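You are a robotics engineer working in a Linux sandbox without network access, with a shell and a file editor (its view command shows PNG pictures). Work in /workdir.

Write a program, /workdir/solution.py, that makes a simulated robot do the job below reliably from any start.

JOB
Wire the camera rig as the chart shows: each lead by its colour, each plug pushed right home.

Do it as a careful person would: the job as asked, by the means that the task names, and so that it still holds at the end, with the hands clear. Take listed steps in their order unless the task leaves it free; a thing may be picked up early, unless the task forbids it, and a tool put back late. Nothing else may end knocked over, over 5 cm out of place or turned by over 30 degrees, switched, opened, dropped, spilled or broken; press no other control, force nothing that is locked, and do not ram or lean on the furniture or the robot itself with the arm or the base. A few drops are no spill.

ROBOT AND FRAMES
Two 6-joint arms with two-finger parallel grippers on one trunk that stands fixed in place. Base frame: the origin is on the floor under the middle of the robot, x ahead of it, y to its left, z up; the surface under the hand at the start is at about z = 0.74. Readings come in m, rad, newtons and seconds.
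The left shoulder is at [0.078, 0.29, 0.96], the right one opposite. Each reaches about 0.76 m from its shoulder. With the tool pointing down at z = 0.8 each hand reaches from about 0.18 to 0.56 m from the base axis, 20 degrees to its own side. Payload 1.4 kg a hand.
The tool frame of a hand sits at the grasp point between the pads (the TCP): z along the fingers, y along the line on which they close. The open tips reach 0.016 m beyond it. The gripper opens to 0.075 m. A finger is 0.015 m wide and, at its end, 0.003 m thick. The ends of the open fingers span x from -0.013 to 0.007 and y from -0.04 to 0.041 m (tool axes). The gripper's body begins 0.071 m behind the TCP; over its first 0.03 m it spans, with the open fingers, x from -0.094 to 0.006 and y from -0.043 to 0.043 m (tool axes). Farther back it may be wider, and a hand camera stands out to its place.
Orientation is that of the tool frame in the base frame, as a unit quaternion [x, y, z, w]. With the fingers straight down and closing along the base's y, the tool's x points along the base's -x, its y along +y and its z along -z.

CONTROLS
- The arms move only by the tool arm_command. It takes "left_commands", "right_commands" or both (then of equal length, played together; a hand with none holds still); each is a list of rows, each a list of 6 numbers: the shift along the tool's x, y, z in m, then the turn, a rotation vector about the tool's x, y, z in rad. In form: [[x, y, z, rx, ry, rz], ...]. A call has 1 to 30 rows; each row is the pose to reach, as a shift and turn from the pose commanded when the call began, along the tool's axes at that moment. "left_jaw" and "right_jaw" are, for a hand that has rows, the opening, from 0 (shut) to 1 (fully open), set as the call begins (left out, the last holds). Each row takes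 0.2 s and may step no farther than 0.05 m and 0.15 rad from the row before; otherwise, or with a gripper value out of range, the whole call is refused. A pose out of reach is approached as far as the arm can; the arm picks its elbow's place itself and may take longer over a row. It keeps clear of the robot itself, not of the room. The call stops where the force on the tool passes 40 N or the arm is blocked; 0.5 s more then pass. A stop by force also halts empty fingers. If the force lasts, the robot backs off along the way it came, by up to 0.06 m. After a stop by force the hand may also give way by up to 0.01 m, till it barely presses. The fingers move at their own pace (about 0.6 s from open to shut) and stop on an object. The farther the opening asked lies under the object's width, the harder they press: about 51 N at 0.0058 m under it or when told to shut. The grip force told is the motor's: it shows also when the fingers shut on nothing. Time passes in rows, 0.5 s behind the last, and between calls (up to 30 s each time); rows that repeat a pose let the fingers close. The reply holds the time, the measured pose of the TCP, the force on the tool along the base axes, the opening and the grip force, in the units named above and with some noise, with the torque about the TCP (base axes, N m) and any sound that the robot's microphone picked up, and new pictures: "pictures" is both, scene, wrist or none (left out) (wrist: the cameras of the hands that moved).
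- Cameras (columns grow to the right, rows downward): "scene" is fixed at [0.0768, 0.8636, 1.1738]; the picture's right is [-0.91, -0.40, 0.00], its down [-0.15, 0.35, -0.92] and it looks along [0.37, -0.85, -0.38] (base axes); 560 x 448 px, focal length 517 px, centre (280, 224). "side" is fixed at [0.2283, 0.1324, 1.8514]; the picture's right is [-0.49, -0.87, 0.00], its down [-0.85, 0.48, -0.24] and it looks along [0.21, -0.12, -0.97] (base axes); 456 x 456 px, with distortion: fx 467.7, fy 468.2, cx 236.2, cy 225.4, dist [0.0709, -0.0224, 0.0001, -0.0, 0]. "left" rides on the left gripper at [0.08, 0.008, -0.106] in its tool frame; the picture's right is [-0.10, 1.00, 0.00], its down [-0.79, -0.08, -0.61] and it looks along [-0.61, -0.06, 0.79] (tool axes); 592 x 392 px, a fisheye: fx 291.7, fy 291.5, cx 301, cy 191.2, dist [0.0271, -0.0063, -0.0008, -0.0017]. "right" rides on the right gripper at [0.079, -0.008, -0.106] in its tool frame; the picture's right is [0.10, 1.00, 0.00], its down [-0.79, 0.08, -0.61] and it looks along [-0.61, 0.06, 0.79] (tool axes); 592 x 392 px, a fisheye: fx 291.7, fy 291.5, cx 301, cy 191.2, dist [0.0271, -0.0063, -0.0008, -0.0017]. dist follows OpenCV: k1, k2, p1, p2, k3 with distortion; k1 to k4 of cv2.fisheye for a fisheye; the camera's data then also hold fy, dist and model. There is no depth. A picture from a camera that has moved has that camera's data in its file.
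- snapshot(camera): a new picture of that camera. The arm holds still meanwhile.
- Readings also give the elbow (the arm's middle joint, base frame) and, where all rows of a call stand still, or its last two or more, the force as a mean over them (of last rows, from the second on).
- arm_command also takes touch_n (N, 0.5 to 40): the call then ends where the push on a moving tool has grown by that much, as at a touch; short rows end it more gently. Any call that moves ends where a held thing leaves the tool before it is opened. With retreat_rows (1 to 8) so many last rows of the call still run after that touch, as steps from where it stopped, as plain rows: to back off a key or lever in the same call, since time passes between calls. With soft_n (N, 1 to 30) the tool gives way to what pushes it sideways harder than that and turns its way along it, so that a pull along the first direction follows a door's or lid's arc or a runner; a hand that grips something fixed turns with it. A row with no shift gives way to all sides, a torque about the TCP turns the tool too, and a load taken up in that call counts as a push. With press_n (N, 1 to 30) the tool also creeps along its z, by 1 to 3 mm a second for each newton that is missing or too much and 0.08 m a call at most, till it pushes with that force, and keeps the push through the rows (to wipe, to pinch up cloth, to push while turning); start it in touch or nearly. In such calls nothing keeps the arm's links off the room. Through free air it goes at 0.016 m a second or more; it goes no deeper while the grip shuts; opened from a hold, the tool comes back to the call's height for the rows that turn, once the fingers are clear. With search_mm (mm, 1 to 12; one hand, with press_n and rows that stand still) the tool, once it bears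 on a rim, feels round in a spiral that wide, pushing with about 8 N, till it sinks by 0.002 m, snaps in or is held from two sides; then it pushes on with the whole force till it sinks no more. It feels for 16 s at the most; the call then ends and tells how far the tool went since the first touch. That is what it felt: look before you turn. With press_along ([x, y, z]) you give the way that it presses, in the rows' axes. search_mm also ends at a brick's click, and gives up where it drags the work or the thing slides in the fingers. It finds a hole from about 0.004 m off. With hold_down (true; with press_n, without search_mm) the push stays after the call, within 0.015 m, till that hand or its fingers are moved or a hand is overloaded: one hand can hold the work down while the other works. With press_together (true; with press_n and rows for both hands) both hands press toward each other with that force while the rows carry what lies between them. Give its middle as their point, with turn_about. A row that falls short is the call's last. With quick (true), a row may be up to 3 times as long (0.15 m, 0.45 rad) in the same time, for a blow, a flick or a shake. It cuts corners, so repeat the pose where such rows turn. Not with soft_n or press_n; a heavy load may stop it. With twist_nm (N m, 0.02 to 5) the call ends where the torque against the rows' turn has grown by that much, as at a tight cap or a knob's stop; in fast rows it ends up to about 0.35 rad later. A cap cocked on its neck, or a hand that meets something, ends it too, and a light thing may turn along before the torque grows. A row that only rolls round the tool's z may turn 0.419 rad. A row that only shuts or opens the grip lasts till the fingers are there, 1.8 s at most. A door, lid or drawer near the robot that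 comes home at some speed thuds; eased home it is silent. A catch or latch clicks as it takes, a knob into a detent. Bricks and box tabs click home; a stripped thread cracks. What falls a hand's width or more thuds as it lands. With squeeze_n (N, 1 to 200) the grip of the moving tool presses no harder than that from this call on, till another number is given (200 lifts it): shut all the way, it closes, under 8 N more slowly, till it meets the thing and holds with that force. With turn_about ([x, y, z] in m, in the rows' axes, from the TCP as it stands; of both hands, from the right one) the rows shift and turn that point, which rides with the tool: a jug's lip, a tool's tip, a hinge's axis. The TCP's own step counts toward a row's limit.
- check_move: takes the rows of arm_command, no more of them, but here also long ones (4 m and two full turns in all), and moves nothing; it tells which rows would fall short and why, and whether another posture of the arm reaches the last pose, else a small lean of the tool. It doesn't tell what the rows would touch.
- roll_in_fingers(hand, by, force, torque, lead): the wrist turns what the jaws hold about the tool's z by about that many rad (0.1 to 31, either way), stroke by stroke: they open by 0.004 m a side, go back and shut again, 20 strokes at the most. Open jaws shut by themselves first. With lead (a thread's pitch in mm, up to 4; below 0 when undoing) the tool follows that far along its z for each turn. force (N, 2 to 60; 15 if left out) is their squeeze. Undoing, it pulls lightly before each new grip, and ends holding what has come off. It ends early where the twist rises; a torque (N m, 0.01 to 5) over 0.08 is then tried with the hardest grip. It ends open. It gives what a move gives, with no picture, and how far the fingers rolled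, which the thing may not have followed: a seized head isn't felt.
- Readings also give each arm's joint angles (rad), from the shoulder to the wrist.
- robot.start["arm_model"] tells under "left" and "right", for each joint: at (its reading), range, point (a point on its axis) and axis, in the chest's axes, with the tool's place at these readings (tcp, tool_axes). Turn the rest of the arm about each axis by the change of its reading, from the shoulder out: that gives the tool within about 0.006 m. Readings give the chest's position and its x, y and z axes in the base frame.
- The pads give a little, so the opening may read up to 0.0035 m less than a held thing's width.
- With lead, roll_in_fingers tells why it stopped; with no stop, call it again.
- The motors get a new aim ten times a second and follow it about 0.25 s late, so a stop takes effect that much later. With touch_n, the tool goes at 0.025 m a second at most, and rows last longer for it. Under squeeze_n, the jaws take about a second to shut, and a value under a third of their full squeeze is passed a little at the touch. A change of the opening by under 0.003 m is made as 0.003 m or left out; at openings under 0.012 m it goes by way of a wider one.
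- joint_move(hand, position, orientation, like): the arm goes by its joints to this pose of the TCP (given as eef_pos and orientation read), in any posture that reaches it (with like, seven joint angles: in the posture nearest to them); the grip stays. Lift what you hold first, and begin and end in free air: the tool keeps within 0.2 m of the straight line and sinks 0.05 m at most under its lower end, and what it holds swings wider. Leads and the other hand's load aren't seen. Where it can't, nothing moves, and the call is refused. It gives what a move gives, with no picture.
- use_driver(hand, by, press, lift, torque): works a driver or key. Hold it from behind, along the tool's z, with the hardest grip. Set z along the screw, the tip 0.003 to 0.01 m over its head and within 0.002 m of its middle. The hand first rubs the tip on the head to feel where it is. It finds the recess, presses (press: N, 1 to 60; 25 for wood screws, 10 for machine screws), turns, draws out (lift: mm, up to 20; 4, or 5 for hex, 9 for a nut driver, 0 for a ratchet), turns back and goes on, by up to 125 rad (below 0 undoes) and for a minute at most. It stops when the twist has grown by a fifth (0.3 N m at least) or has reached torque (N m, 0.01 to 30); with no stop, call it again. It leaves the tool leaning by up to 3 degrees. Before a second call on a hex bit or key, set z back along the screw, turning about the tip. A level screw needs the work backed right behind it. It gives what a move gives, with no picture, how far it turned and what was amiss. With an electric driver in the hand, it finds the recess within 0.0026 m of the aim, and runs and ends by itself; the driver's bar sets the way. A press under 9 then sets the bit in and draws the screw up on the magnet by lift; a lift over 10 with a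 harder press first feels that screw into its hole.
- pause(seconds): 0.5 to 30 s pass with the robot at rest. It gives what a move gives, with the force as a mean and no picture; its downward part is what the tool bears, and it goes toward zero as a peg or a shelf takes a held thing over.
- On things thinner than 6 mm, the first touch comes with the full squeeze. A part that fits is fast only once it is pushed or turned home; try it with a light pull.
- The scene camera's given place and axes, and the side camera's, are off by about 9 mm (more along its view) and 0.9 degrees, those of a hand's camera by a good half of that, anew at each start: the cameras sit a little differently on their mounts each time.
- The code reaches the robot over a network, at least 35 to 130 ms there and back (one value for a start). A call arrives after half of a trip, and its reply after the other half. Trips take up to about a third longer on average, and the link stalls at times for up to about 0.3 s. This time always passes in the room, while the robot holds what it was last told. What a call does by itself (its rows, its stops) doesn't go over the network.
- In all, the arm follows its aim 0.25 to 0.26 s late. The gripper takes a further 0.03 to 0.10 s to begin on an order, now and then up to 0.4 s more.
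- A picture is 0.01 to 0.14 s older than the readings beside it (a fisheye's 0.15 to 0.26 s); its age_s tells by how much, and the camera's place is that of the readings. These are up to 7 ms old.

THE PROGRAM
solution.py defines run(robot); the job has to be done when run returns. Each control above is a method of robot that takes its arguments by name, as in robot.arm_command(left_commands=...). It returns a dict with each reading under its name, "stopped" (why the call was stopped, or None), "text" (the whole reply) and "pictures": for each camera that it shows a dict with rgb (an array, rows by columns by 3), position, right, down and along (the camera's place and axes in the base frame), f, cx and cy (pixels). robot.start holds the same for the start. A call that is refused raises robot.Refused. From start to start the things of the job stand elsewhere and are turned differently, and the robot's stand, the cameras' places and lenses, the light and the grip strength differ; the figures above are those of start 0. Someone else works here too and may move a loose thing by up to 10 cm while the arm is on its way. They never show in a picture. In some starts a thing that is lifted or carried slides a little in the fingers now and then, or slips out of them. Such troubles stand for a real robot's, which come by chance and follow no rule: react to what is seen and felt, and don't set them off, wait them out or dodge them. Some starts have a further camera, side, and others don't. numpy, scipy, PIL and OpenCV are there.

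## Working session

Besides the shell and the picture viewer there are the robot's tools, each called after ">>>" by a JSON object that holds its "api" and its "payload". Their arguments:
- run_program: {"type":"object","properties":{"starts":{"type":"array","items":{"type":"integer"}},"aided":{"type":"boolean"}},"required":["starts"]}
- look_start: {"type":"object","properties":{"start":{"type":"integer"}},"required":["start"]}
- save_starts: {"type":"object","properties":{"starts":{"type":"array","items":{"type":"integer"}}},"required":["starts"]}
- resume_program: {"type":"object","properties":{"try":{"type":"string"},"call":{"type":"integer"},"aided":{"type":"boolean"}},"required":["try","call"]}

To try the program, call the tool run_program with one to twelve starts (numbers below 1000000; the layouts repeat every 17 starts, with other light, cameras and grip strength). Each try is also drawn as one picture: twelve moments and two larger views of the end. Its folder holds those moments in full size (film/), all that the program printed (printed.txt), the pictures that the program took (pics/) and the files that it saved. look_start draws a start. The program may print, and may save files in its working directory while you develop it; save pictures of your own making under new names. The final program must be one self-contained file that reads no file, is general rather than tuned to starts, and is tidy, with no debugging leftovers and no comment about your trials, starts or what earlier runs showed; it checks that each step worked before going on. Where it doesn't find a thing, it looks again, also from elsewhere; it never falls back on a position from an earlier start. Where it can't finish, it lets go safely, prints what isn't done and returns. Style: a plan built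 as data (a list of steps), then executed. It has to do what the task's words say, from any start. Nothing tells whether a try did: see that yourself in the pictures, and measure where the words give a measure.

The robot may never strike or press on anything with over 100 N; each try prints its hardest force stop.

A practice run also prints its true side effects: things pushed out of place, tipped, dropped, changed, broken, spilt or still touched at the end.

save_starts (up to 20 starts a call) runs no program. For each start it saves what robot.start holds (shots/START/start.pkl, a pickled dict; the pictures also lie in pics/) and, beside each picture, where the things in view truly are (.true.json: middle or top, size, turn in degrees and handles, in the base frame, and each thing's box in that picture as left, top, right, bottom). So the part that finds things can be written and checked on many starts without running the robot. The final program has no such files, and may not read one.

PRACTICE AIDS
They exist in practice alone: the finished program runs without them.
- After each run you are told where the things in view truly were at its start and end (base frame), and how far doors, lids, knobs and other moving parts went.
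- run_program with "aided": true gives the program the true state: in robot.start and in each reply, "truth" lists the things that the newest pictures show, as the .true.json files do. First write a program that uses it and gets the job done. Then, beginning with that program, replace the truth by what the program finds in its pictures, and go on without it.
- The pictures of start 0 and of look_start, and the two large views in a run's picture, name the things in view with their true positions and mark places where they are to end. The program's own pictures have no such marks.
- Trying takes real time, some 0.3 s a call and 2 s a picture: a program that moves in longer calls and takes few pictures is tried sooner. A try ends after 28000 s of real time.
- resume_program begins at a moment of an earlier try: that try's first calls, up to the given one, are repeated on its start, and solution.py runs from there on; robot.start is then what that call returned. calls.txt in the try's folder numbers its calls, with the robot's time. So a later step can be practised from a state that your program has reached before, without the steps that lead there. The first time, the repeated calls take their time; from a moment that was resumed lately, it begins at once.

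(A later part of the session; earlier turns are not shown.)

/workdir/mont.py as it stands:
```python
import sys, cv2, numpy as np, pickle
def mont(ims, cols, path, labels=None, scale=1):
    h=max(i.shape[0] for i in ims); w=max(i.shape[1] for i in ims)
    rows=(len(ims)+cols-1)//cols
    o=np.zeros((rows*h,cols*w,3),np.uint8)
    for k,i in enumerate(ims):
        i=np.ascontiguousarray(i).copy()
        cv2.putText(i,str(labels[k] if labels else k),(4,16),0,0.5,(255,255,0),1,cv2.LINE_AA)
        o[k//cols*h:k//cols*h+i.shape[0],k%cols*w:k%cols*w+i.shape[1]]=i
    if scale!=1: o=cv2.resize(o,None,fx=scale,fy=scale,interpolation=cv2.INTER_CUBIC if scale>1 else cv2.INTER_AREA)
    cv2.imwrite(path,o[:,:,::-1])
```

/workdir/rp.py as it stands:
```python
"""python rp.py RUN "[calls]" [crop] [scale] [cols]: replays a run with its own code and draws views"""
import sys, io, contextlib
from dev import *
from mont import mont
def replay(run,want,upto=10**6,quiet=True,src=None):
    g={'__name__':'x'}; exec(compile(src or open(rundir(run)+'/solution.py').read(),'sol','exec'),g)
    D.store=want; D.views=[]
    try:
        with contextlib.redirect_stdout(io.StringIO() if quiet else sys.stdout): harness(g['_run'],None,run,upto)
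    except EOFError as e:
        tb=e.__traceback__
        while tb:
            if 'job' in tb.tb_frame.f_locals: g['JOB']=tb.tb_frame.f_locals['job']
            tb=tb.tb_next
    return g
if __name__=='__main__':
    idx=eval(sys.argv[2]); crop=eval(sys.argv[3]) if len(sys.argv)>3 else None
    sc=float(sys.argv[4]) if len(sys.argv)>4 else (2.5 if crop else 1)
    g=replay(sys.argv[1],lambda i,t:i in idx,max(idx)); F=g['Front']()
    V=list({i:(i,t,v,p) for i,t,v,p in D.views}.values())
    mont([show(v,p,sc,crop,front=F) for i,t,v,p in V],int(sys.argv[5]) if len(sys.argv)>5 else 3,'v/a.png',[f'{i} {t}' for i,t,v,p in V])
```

View /workdir/v/a.png

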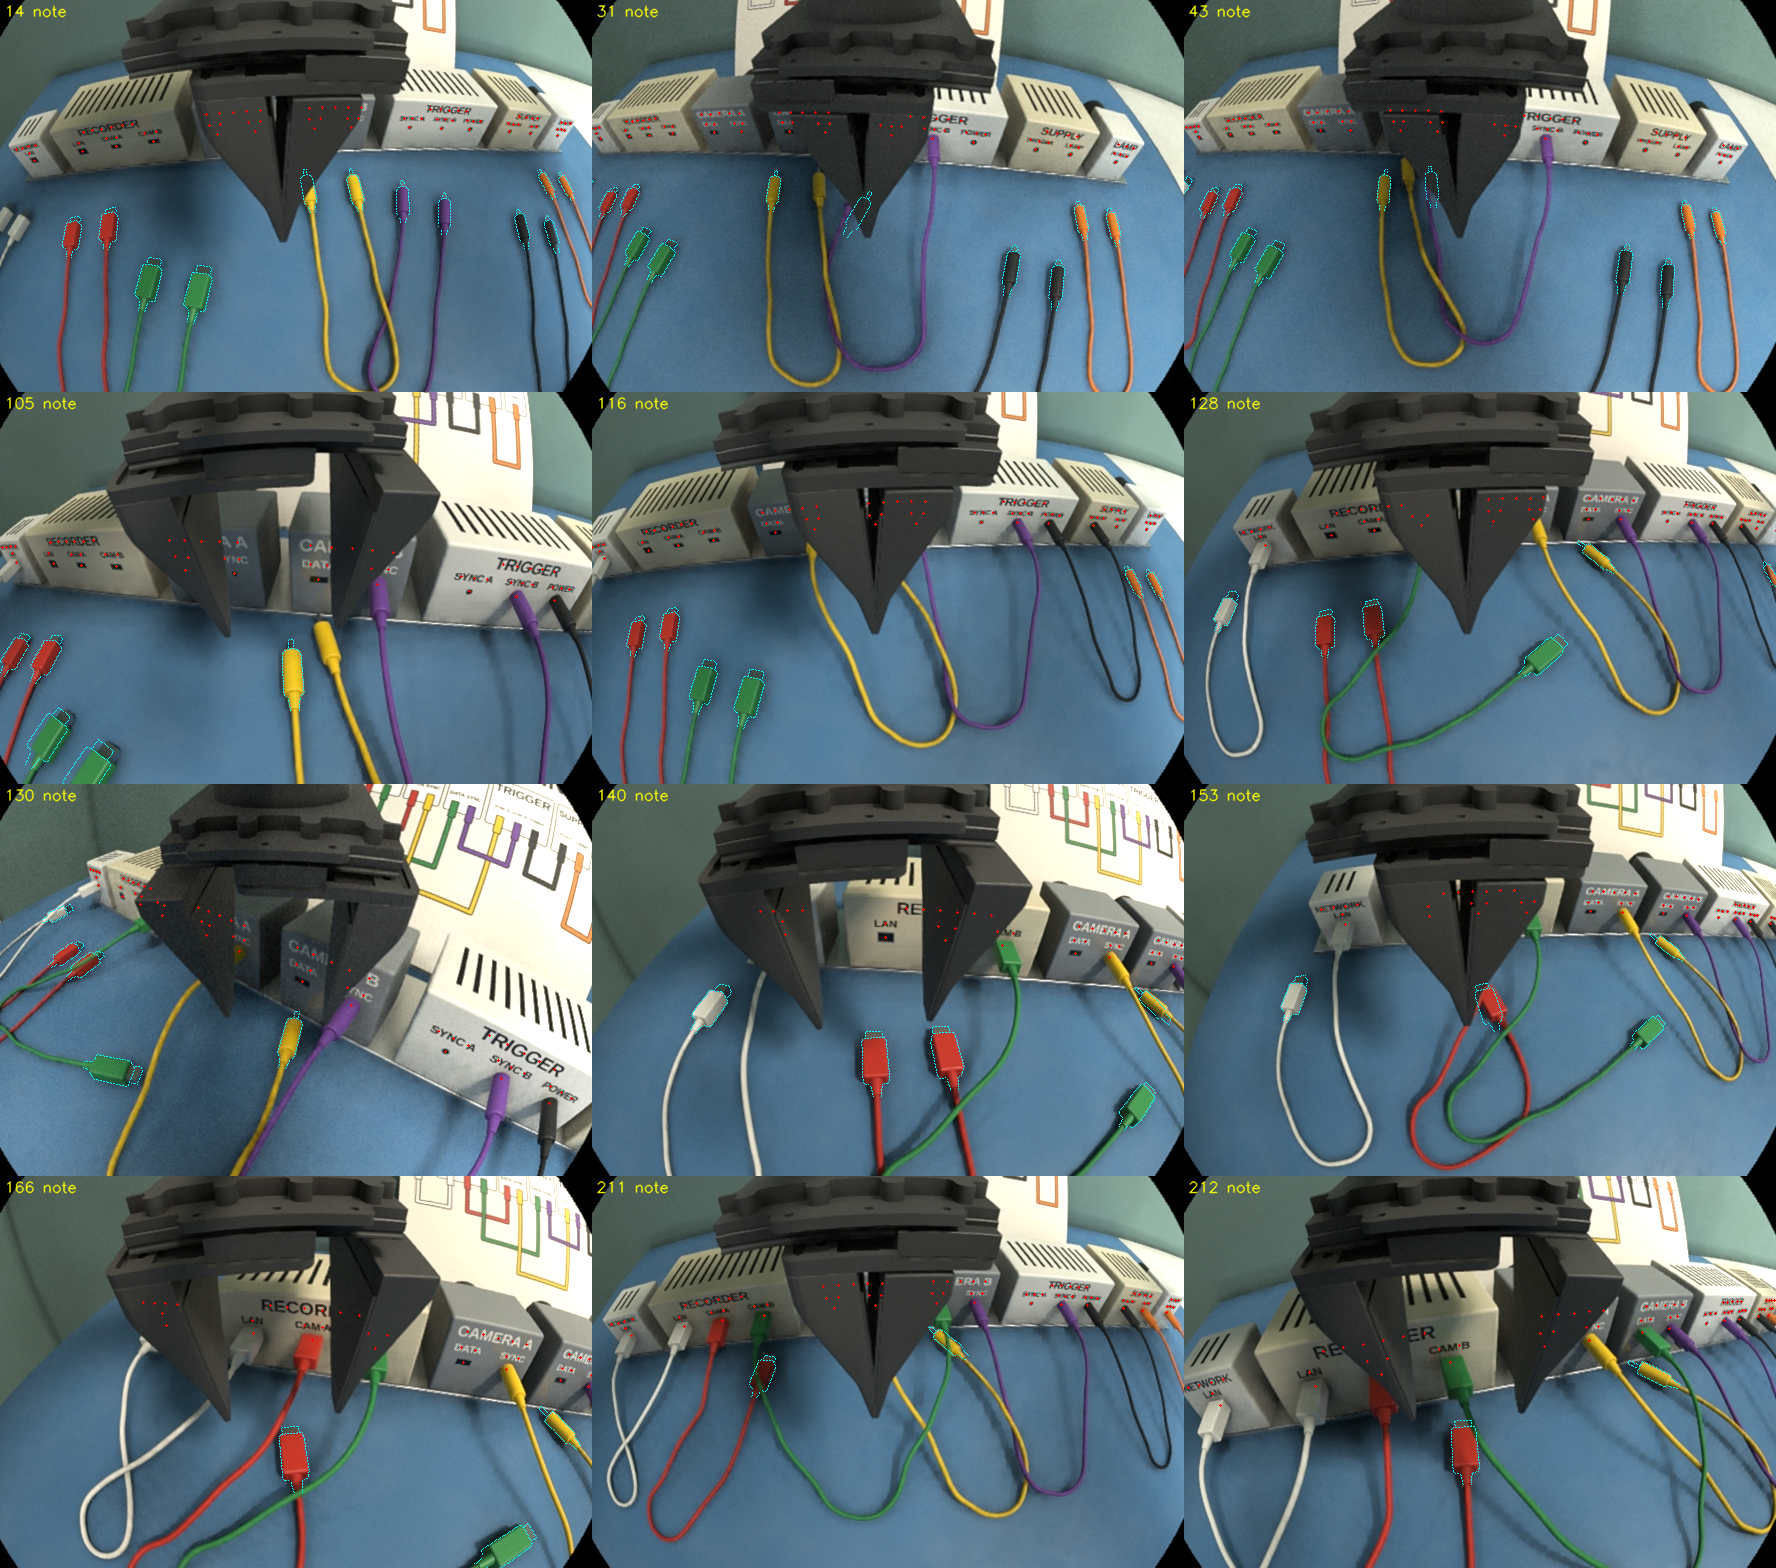

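```bash
cd /workdir && grep -E "=====|pick" runs/017_start0/printed.txt | cut -c1-170 | sed -E 's/ sag.*//; s/pick ([0-9]+) \[[-0-9. ]+\]/\1/' | sed -n 1,100p; python rp.py 17 "[20,21,45,46,72,74,87,88,131,133,178,191]" "(200,120,400,280)" 2.2 4
```

```text
[18] ===== purple TRIGGER/SYNC B right [ -84.9 -119.1  -35.3    0.0    0.0  -24.5]
[20] 26 plug [ -82.9 -121.4  -36.7   -0.0   -0.0  -23.8] 0.93 off [-4.1 -2.4 17.8 -0.4  1.0  0.8] [ 0.4  0.4 -0.0]
[21] 20 plug [ -83.5 -121.0  -36.3   -0.0   -0.1  -23.6] 0.77 off [ 0.1 -1.0  0.2  0.1 -0.1 -0.1] [-1.4 -0.5  6.6]
[21] 20 plug [ -83.9 -120.8  -36.1   -0.0   -0.1  -23.5] 0.79 off [ 0.5 -1.1 -0.0  0.1 -0.1 -0.1] [-1.4 -0.5  6.6]
[22] 19 plug [ -83.7 -120.9  -36.1   -0.0   -0.0  -23.6] 0.64 off [ 1.0 -0.4 -0.1  0.2 -0.3 -0.0] [-0.8 -0.3  4.4]
[31] ===== purple CAMERA B/SYNC right [-63.8 -75.2 -35.3   0.0   0.0 -17.9]
[33] 31 plug [-38.7 -67.6 -36.5  -0.0  -0.1 -13.2] 0.86 off [-2.3 -1.8 23.2 -0.3  0.1  0.0] [0.6 0.2 0.5]
[34] 28 plug [-39.3 -67.2 -36.3  -0.0  -0.0 -13.3] 0.72 off [-0.3 -0.5  0.3  0.1  0.2 -0.0] [-1.4 -0.5  6.1]
[34] 28 plug [-39.8 -67.1 -36.0  -0.0   0.0 -13.3] 0.68 off [ 0.2 -0.6 -0.0  0.1  0.2  0.0] [-1.4 -0.5  6.1]
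[35] 28 plug [-39.2 -66.1 -35.6  -0.0  -0.0 -13.3] 0.78 off [ 0.3 -0.2 -0.5  0.2 -0.1  0.1] [-1.1 -0.4  4.3]
[43] ===== black TRIGGER/POWER right [-115.4 -223.0  -35.3    0.0    0.0  -18.0]
[45] 20 plug [-112.8 -224.5  -38.3   -0.1   -0.3  -17.4] 0.94 off [-1.4  1.2 23.4  0.2  0.1  0.0] [ 0.0 -0.3  1.2]
[46] 10 plug [-111.4 -224.8  -39.0   -0.1   -0.2  -17.7] 0.63 off [-4.1  0.7  1.0 -0.2  0.6  0.6] [-2.7 -0.4  9.0]
[46] 10 plug [-113.4 -224.3  -38.0   -0.1   -0.3  -17.6] 0.6 off [-2.0  0.2  0.0 -0.2  0.6  0.4] [-2.7 -0.4  9.0]
[47] 12 plug [-112.8 -223.2  -37.3   -0.0   -0.2  -16.9] 1.0 off [-1.1  0.5 -0.7  0.1  0.4 -0.2] [-1.8 -0.4  6.5]
[56] ===== black SUPPLY/TRIGGER right [-120.1 -304.3  -35.4    0.0    0.0  -51.6]
[58] 8 plug [-118.0 -306.7  -38.9   -0.1   -0.2  -52.2] 0.84 off [-4.0 -0.8 25.6 -0.1  0.3 -0.4] [-0.2  0.1  0.4]
[59] 5 plug [-118.8 -306.5  -39.3   -0.1   -0.2  -52.7] 0.72 off [-0.7 -0.4  1.0  0.1  0.4  0.5] [-2.8  0.2  7.0]
[59] 5 plug [-119.8 -304.9  -38.1   -0.1   -0.1  -52.0] 0.65 off [ 0.6 -1.8 -0.2  0.0  0.4 -0.2] [-2.8  0.2  7.0]
[60] 6 plug [-119.1 -303.9  -37.1    0.0    0.0  -53.0] 0.81 off [ 2.1 -2.3 -0.7  0.2 -0.2  0.8] [-1.8  0.3  4.7]
[70] ===== white NETWORK/LAN left [-69.8 393.6 -34.8   0.0   0.0 -17.1]
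[72] 10 plug [-71.0 394.5 -34.6   0.2  -0.1 -17.8] 0.97 off [ 4.6 -2.5 14.3 -0.5  0.7  1.0] [0.7 0.4 0.1]
[73] 3 plug [-71.6 393.9 -33.9   0.2   0.0 -18.1] 0.83 off [-1.8 -1.1 -1.4  0.0  0.1  0.4] [-1.7 -0.0  4.9]
[73] 3 plug [-68.9 392.9 -35.3  -0.2  -0.8 -18.3] 0.76 off [-4.5 -0.2 -0.0  0.0  0.1  0.6] [-1.7 -0.0  4.9]
[74] 4 plug [-72.1 395.6 -34.3   0.2  -0.1 -18.1] 0.75 off [-1.3 -2.7 -1.5 -0.1  0.7  0.3] [-2.8 -0.5  5.6]
[74] 4 plug [-69.4 394.4 -35.9  -0.1  -0.7 -18.3] 0.69 off [-4.1 -1.7  0.1 -0.1  0.7  0.5] [-2.8 -0.5  5.6]
[75] 6 plug [-69.6 393.3 -35.0  -0.1  -0.2 -18.6] 0.92 off [-2.2  0.4 -0.8  0.1  0.5  0.7] [-2.1 -0.4  4.2]
[85] ===== orange SUPPLY/LAMP right [ -51.9 -323.2  -35.3    0.0    0.0   -7.9]
[87] 11 plug [ -51.5 -323.2  -35.4   -0.0   -0.3   -7.7] 0.99 off [ 7.9 -2.3 22.9 -0.1 -1.5 -0.6] [ 1.3  0.0 -0.3]
[88] 10 plug [ -53.1 -323.5  -35.2   -0.0   -0.3   -7.9] 1.0 off [ 6.7 -1.6 -0.8 -0.3 -1.0  0.1] [-1.6 -0.0  4.2]
[88] 10 plug [ -51.4 -323.6  -36.0   -0.1   -0.5   -8.0] 0.96 off [ 5.0 -1.6 -0.0 -0.3 -1.0  0.2] [-1.6 -0.0  4.2]
[89] 8 plug [ -52.6 -323.2  -35.5   -0.0   -0.3   -7.9] 0.99 off [ 5.7 -1.3 -0.9 -0.2 -1.1 -0.2] [-2.2 -0.2  4.0]
[89] 8 plug [ -50.8 -323.3  -36.3   -0.0   -0.7   -8.0] 0.98 off [ 3.8 -1.3 -0.0 -0.2 -1.1 -0.1] [-2.2 -0.2  4.0]
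[90] 10 plug [ -52.1 -323.3  -35.5   -0.0   -0.2   -7.8] 0.98 off [ 6.5 -1.1 -0.6 -0.1 -1.0 -0.4] [-1.5 -0.4  4.2]
[90] 10 plug [ -50.7 -323.4  -36.1   -0.0   -0.3   -7.9] 0.95 off [ 5.1 -1.1 -0.0 -0.1 -1.0 -0.3] [-1.5 -0.4  4.2]
[91] 9 plug [ -51.8 -322.9  -35.6   -0.0   -0.2   -7.8] 0.98 off [ 4.8 -1.0 -0.9 -0.1 -0.7  0.0] [-2.9  0.2  6.7]
[91] 9 plug [ -50.0 -323.0  -36.4   -0.0   -0.5   -7.9] 0.98 off [ 2.9 -0.9 -0.0 -0.1 -0.7  0.1] [-2.9  0.2  6.7]
[94] ===== orange LAMP/POWER right [ -58.9 -372.5  -35.3    0.0    0.0   -8.0]
[96] 12 plug [ -58.2 -372.9  -35.7   -0.0   -0.3   -7.7] 0.98 off [ 4.5 -0.5 21.8 -0.1 -0.7 -0.3] [ 1.6  0.0 -0.7]
[97] 7 plug [ -59.0 -372.8  -35.5   -0.0   -0.3   -7.6] 0.98 off [ 4.9 -0.4 -1.0 -0.1 -0.7 -0.4] [-1.6  0.2  4.9]
[97] 7 plug [ -57.1 -372.9  -36.5   -0.0   -0.6   -7.5] 0.96 off [ 3.0 -0.3  0.0 -0.1 -0.7 -0.4] [-1.6  0.2  4.9]
[98] 5 plug [ -59.6 -372.8  -35.8   -0.0   -0.3   -7.7] 0.98 off [ 6.3 -0.7 -1.0 -0.2 -0.6  0.0] [-2.9 -0.1  7.4]
[98] 5 plug [ -57.5 -372.9  -36.8   -0.0   -0.5   -7.8] 0.96 off [ 4.2 -0.7 -0.0 -0.2 -0.6  0.1] [-2.9 -0.1  7.4]
[99] 5 plug [ -59.2 -372.8  -36.3   -0.0   -0.2   -7.5] 0.98 off [ 4.5 -0.4 -1.0 -0.0 -0.2 -0.5] [-3.0  0.2  6.9]
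[99] 5 plug [ -57.3 -372.9  -37.2   -0.0   -0.4   -7.5] 0.96 off [ 2.6 -0.3 -0.1 -0.0 -0.2 -0.4] [-3.0  0.2  6.9]
[100] 7 plug [ -58.5 -372.7  -35.7   -0.0   -0.2   -7.8] 0.99 off [ 3.8  0.2 -0.9  0.0 -0.4  0.3] [-3.4  0.4  8.1]
[100] 7 plug [ -56.8 -372.8  -36.5   -0.0   -0.4   -7.8] 0.96 off [ 2.1  0.3 -0.1  0.0 -0.4  0.3] [-3.4  0.4  8.1]
[104] ===== yellow CAMERA A/SYNC left [-41.4  32.4 -35.3   0.0   0.0  14.1]
[106] 28 plug [-41.0  32.0 -35.4   0.0  -0.3  11.7] 0.99 off [ 1.4  1.1 17.8  0.3  0.3 -0.0] [ 2.3 -1.5 -0.4]
[107] 24 plug [-41.3  32.0 -35.3   0.0  -0.5  11.5] 1.0 off [ 2.9  0.1 -0.5 -0.2 -0.2  0.4] [-0.7  0.8  2.5]
[107] 24 plug [-40.3  32.2 -35.8   0.1  -0.7  11.6] 0.98 off [ 1.8 -0.1 -0.0 -0.2 -0.2  0.3] [-0.7  0.8  2.5]
[108] 25 plug [-39.9  31.4 -35.9   0.1  -0.7  11.8] 0.85 off [ 1.5  0.4 -0.0 -0.2 -0.3  0.2] [-0.9  0.7  2.0]
[116] ===== green RECORDER/CAM B left [-135.2  181.2  -35.9    0.0    0.0   -6.8]
[118] 9 plug [-133.1  182.2  -39.7    0.1   -0.5   -7.3] 0.93 off [-2.1 -0.5 23.4 -0.0  0.2 -0.5] [ 1.2  0.1 -0.8]
[119] 6 plug [-134.6  182.9  -38.7   -0.0   -0.3   -6.9] 0.71 off [ 1.0 -0.8 -1.1  0.1  0.1 -0.3] [-2.5  0.8  8.7]
[119] 6 plug [-132.5  182.4  -39.7   -0.1   -0.6   -7.1] 0.73 off [-1.0 -0.4 -0.1  0.1  0.1 -0.1] [-2.5  0.8  8.7]
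[120] 7 plug [-132.4  181.2  -39.8    0.0   -0.7   -7.8] 0.77 off [-0.8  0.4 -0.1  0.2  0.0  0.6] [-2.8  0.7  7.5]
[129] ===== yellow TRIGGER/SYNC A right [ -9.7  13.6 -35.3   0.0   0.0  30.1]
[131] 12 plug [ -7.2  15.9 -36.7  -0.1   0.4  22.4] 0.86 off [-1.4 -4.6 20.6 -1.0 -0.4  1.0] [ 1.4  2.2 -0.0]
[132] 10 plug [ -5.4  16.7 -37.2  -0.1   0.4  23.0] 0.84 off [-4.3 -2.6 17.8 -1.4 -0.2 -0.3] [-8.8 -3.5 10.3]
[133] 10 plug [ -4.8  16.9 -38.1  -0.1   0.5  22.6] 0.92 off [-5.2 -3.3 18.8 -1.9 -0.1  0.1] [-9.2 -3.0 11.0]
[134] 10 plug [ -4.8  17.0 -38.1  -0.1   0.4  23.0] 0.94 off [-5.5 -3.1 18.9 -2.0  0.3 -0.4] [-10.7  -3.6  12.3]
[135] 10 plug [ -4.7  17.1 -37.9  -0.1   0.4  22.8] 0.92 off [-5.6 -3.4 18.8 -2.0  0.3 -0.1] [-10.1  -3.7  11.6]
[139] ===== red RECORDER/CAM A left [-82.0 295.5 -35.8   0.0   0.0  11.2]
[141] 13 plug [-80.2 297.5 -37.7   0.0  -0.7   9.7] 0.96 off [-2.0  0.4 23.1  0.1  0.0  0.2] [ 1.1 -0.1 -0.4]
[142] 12 plug [-79.6 297.7 -37.9   0.1  -1.1  10.1] 0.92 off [-2.2 -0.2 -0.5 -0.0  0.4 -0.4] [-2.7  0.0  6.1]
[142] 12 plug [-78.7 297.9 -38.4   0.1  -1.3  10.1] 0.93 off [-3.1 -0.3 -0.1 -0.0  0.4 -0.5] [-2.7  0.0  6.1]
[143] 12 plug [-77.4 295.2 -37.6  -0.0  -0.0   8.3] 0.64 off [-3.6  0.2 -1.0 -0.3  0.2  1.2] [-2.0 -0.3  5.8]
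[153] ===== white RECORDER/LAN left [-50.8 443.8 -34.8   0.0   0.0  -4.5]
[155] 8 plug [-52.3 445.3 -34.0  -0.1  -0.2  -6.1] 0.95 off [ 1.9 -1.1 20.9  0.1  0.2 -0.0] [ 1.5  0.4 -0.6]
[156] 8 plug [-52.1 445.1 -34.6  -0.2  -0.2  -6.5] 0.75 off [ 0.2 -1.1 -1.0  0.2 -0.2  0.4] [-1.0 -0.3  3.4]
[156] 8 plug [-50.2 444.8 -36.0  -0.2  -0.0  -6.7] 0.72 off [-1.7 -0.9  0.4  0.2 -0.2  0.6] [-1.0 -0.3  3.4]
[157] 8 plug [-51.0 444.3 -34.8  -0.1  -0.5  -6.0] 0.8 off [-0.1  0.0 -0.7  0.3 -0.4 -0.0] [-0.9 -0.5  2.8]
[165] ===== red CAMERA A/DATA left [-71.0 249.2 -35.8   0.0   0.0  19.1]
[167] 13 plug [-69.6 248.2 -37.3   0.1  -0.5  20.2] 0.85 off [ 0.1  0.9 22.9  0.1 -0.1 -0.4] [ 1.4 -0.1 -0.7]
[168] 8 plug [-69.3 248.6 -36.7  -0.0  -0.0  24.4] 0.21 off [ 7.2  0.4  1.1 -0.1 -1.8 -4.2] [-0.4  0.1  3.3]
[172] ===== orange SUPPLY/LAMP right [ -51.9 -323.3  -35.3    0.0    0.0  -10.0]
[174] 10 plug [ -51.9 -323.0  -35.3   -0.0   -0.2   -7.9] 0.98 off [ 2.7 -0.7 22.2 -0.0 -0.6 -0.3] [ 1.4 -0.2 -0.9]
[175] 10 plug [ -52.8 -323.0  -35.1   -0.0   -0.1   -7.9] 0.98 off [ 2.4 -0.4 -1.1 -0.0 -0.1 -0.0] [-1.9 -0.1  5.8]
[175] 10 plug [ -50.6 -323.1  -36.1    0.0   -0.4   -8.0] 0.96 off [ 0.3 -0.4 -0.0 -0.0 -0.1  0.1] [-1.9 -0.1  5.8]
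[176] 11 plug [ -50.3 -322.8  -35.8   -0.0   -0.3   -7.9] 0.93 off [ 1.5 -0.2 -0.4 -0.0 -0.5 -0.0] [-1.0 -0.0  3.6]
[185] ===== orange LAMP/POWER right [ -47.0 -389.0  -35.3    0.0    0.0  -21.5]
[187] 9 plug [ -45.9 -389.3  -35.7   -0.1   -0.3  -21.4] 0.97 off [ 2.6  1.3 21.5  0.2 -0.1 -0.0] [ 1.6 -0.1 -0.7]
[188] 4 plug [ -46.8 -389.0  -36.0   -0.1   -0.2  -21.5] 0.93 off [ 2.9  1.0 -0.7  0.1 -0.3  0.3] [-2.0  0.4  6.1]
[188] 4 plug [ -45.5 -389.4  -36.7   -0.1   -0.4  -21.4] 0.93 off [ 1.6  1.3 -0.0  0.1 -0.3  0.2] [-2.0  0.4  6.1]
[189] 5 plug [ -44.3 -386.4  -36.2   -0.1   -0.3  -20.6] 0.82 off [ 1.2 -0.4 -0.5  0.4 -0.4 -0.4] [-1.4  0.5  4.7]
[199] ===== green CAMERA B/DATA left [-127.4   78.9  -35.8    0.0    0.0  -66.5]
[201] 8 plug [-125.0   74.3  -40.3   -0.1   -0.5  -66.9] 0.95 off [-0.4  2.6 22.7  0.2  0.0  0.8] [ 0.2 -0.3  0.4]
[202] 7 plug [-124.6   73.8  -40.2   -0.2   -0.5  -66.9] 0.91 off [ 1.3  1.7  1.1  0.0 -0.1  0.5] [-1.2  1.4  5.5]
[202] 7 plug [-125.4   76.0  -39.1    0.1   -0.4  -66.9] 0.91 off [ 2.1 -0.4  0.0  0.0 -0.1  0.5] [-1.2  1.4  5.5]
[203] 7 plug [-121.4   77.2  -39.0    0.1   -0.3  -67.2] 0.98 off [ 0.6 -1.5 -0.2  0.1 -0.7  0.7] [-0.9  1.1  4.3]
[211] ===== red CAMERA A/DATA left [-35.1 196.7 -35.8   0.0   0.0  -9.9]
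[213] 10 plug [-33.9 196.5 -36.5  -0.0  -0.8 -10.7] 0.97 off [-2.7  0.1 23.5 -0.0  0.4 -0.1] [ 1.1 -0.2 -0.0]
[214] 5 plug [-34.7 196.9 -35.9  -0.1  -1.0 -10.4] 0.92 off [ 1.2 -0.2 -0.9  0.0 -0.0 -0.3] [-1.2  0.1  4.5]
[214] 5 plug [-33.0 196.5 -36.8  -0.1  -1.5 -10.4] 0.93 off [-0.5  0.1  0.0  0.0 -0.0 -0.3] [-1.2  0.1  4.5]
[215] 5 plug [-32.9 197.2 -36.9  -0.1  -1.4 -10.3] 0.91 off [-0.4  0.2 -0.0  0.2 -0.1 -0.3] [-1.2  0.4  4.2]
[224] ===== yellow TRIGGER/SYNC A right [ -42.5   -6.7  -35.3   -0.0   -0.0 -148.0]
```

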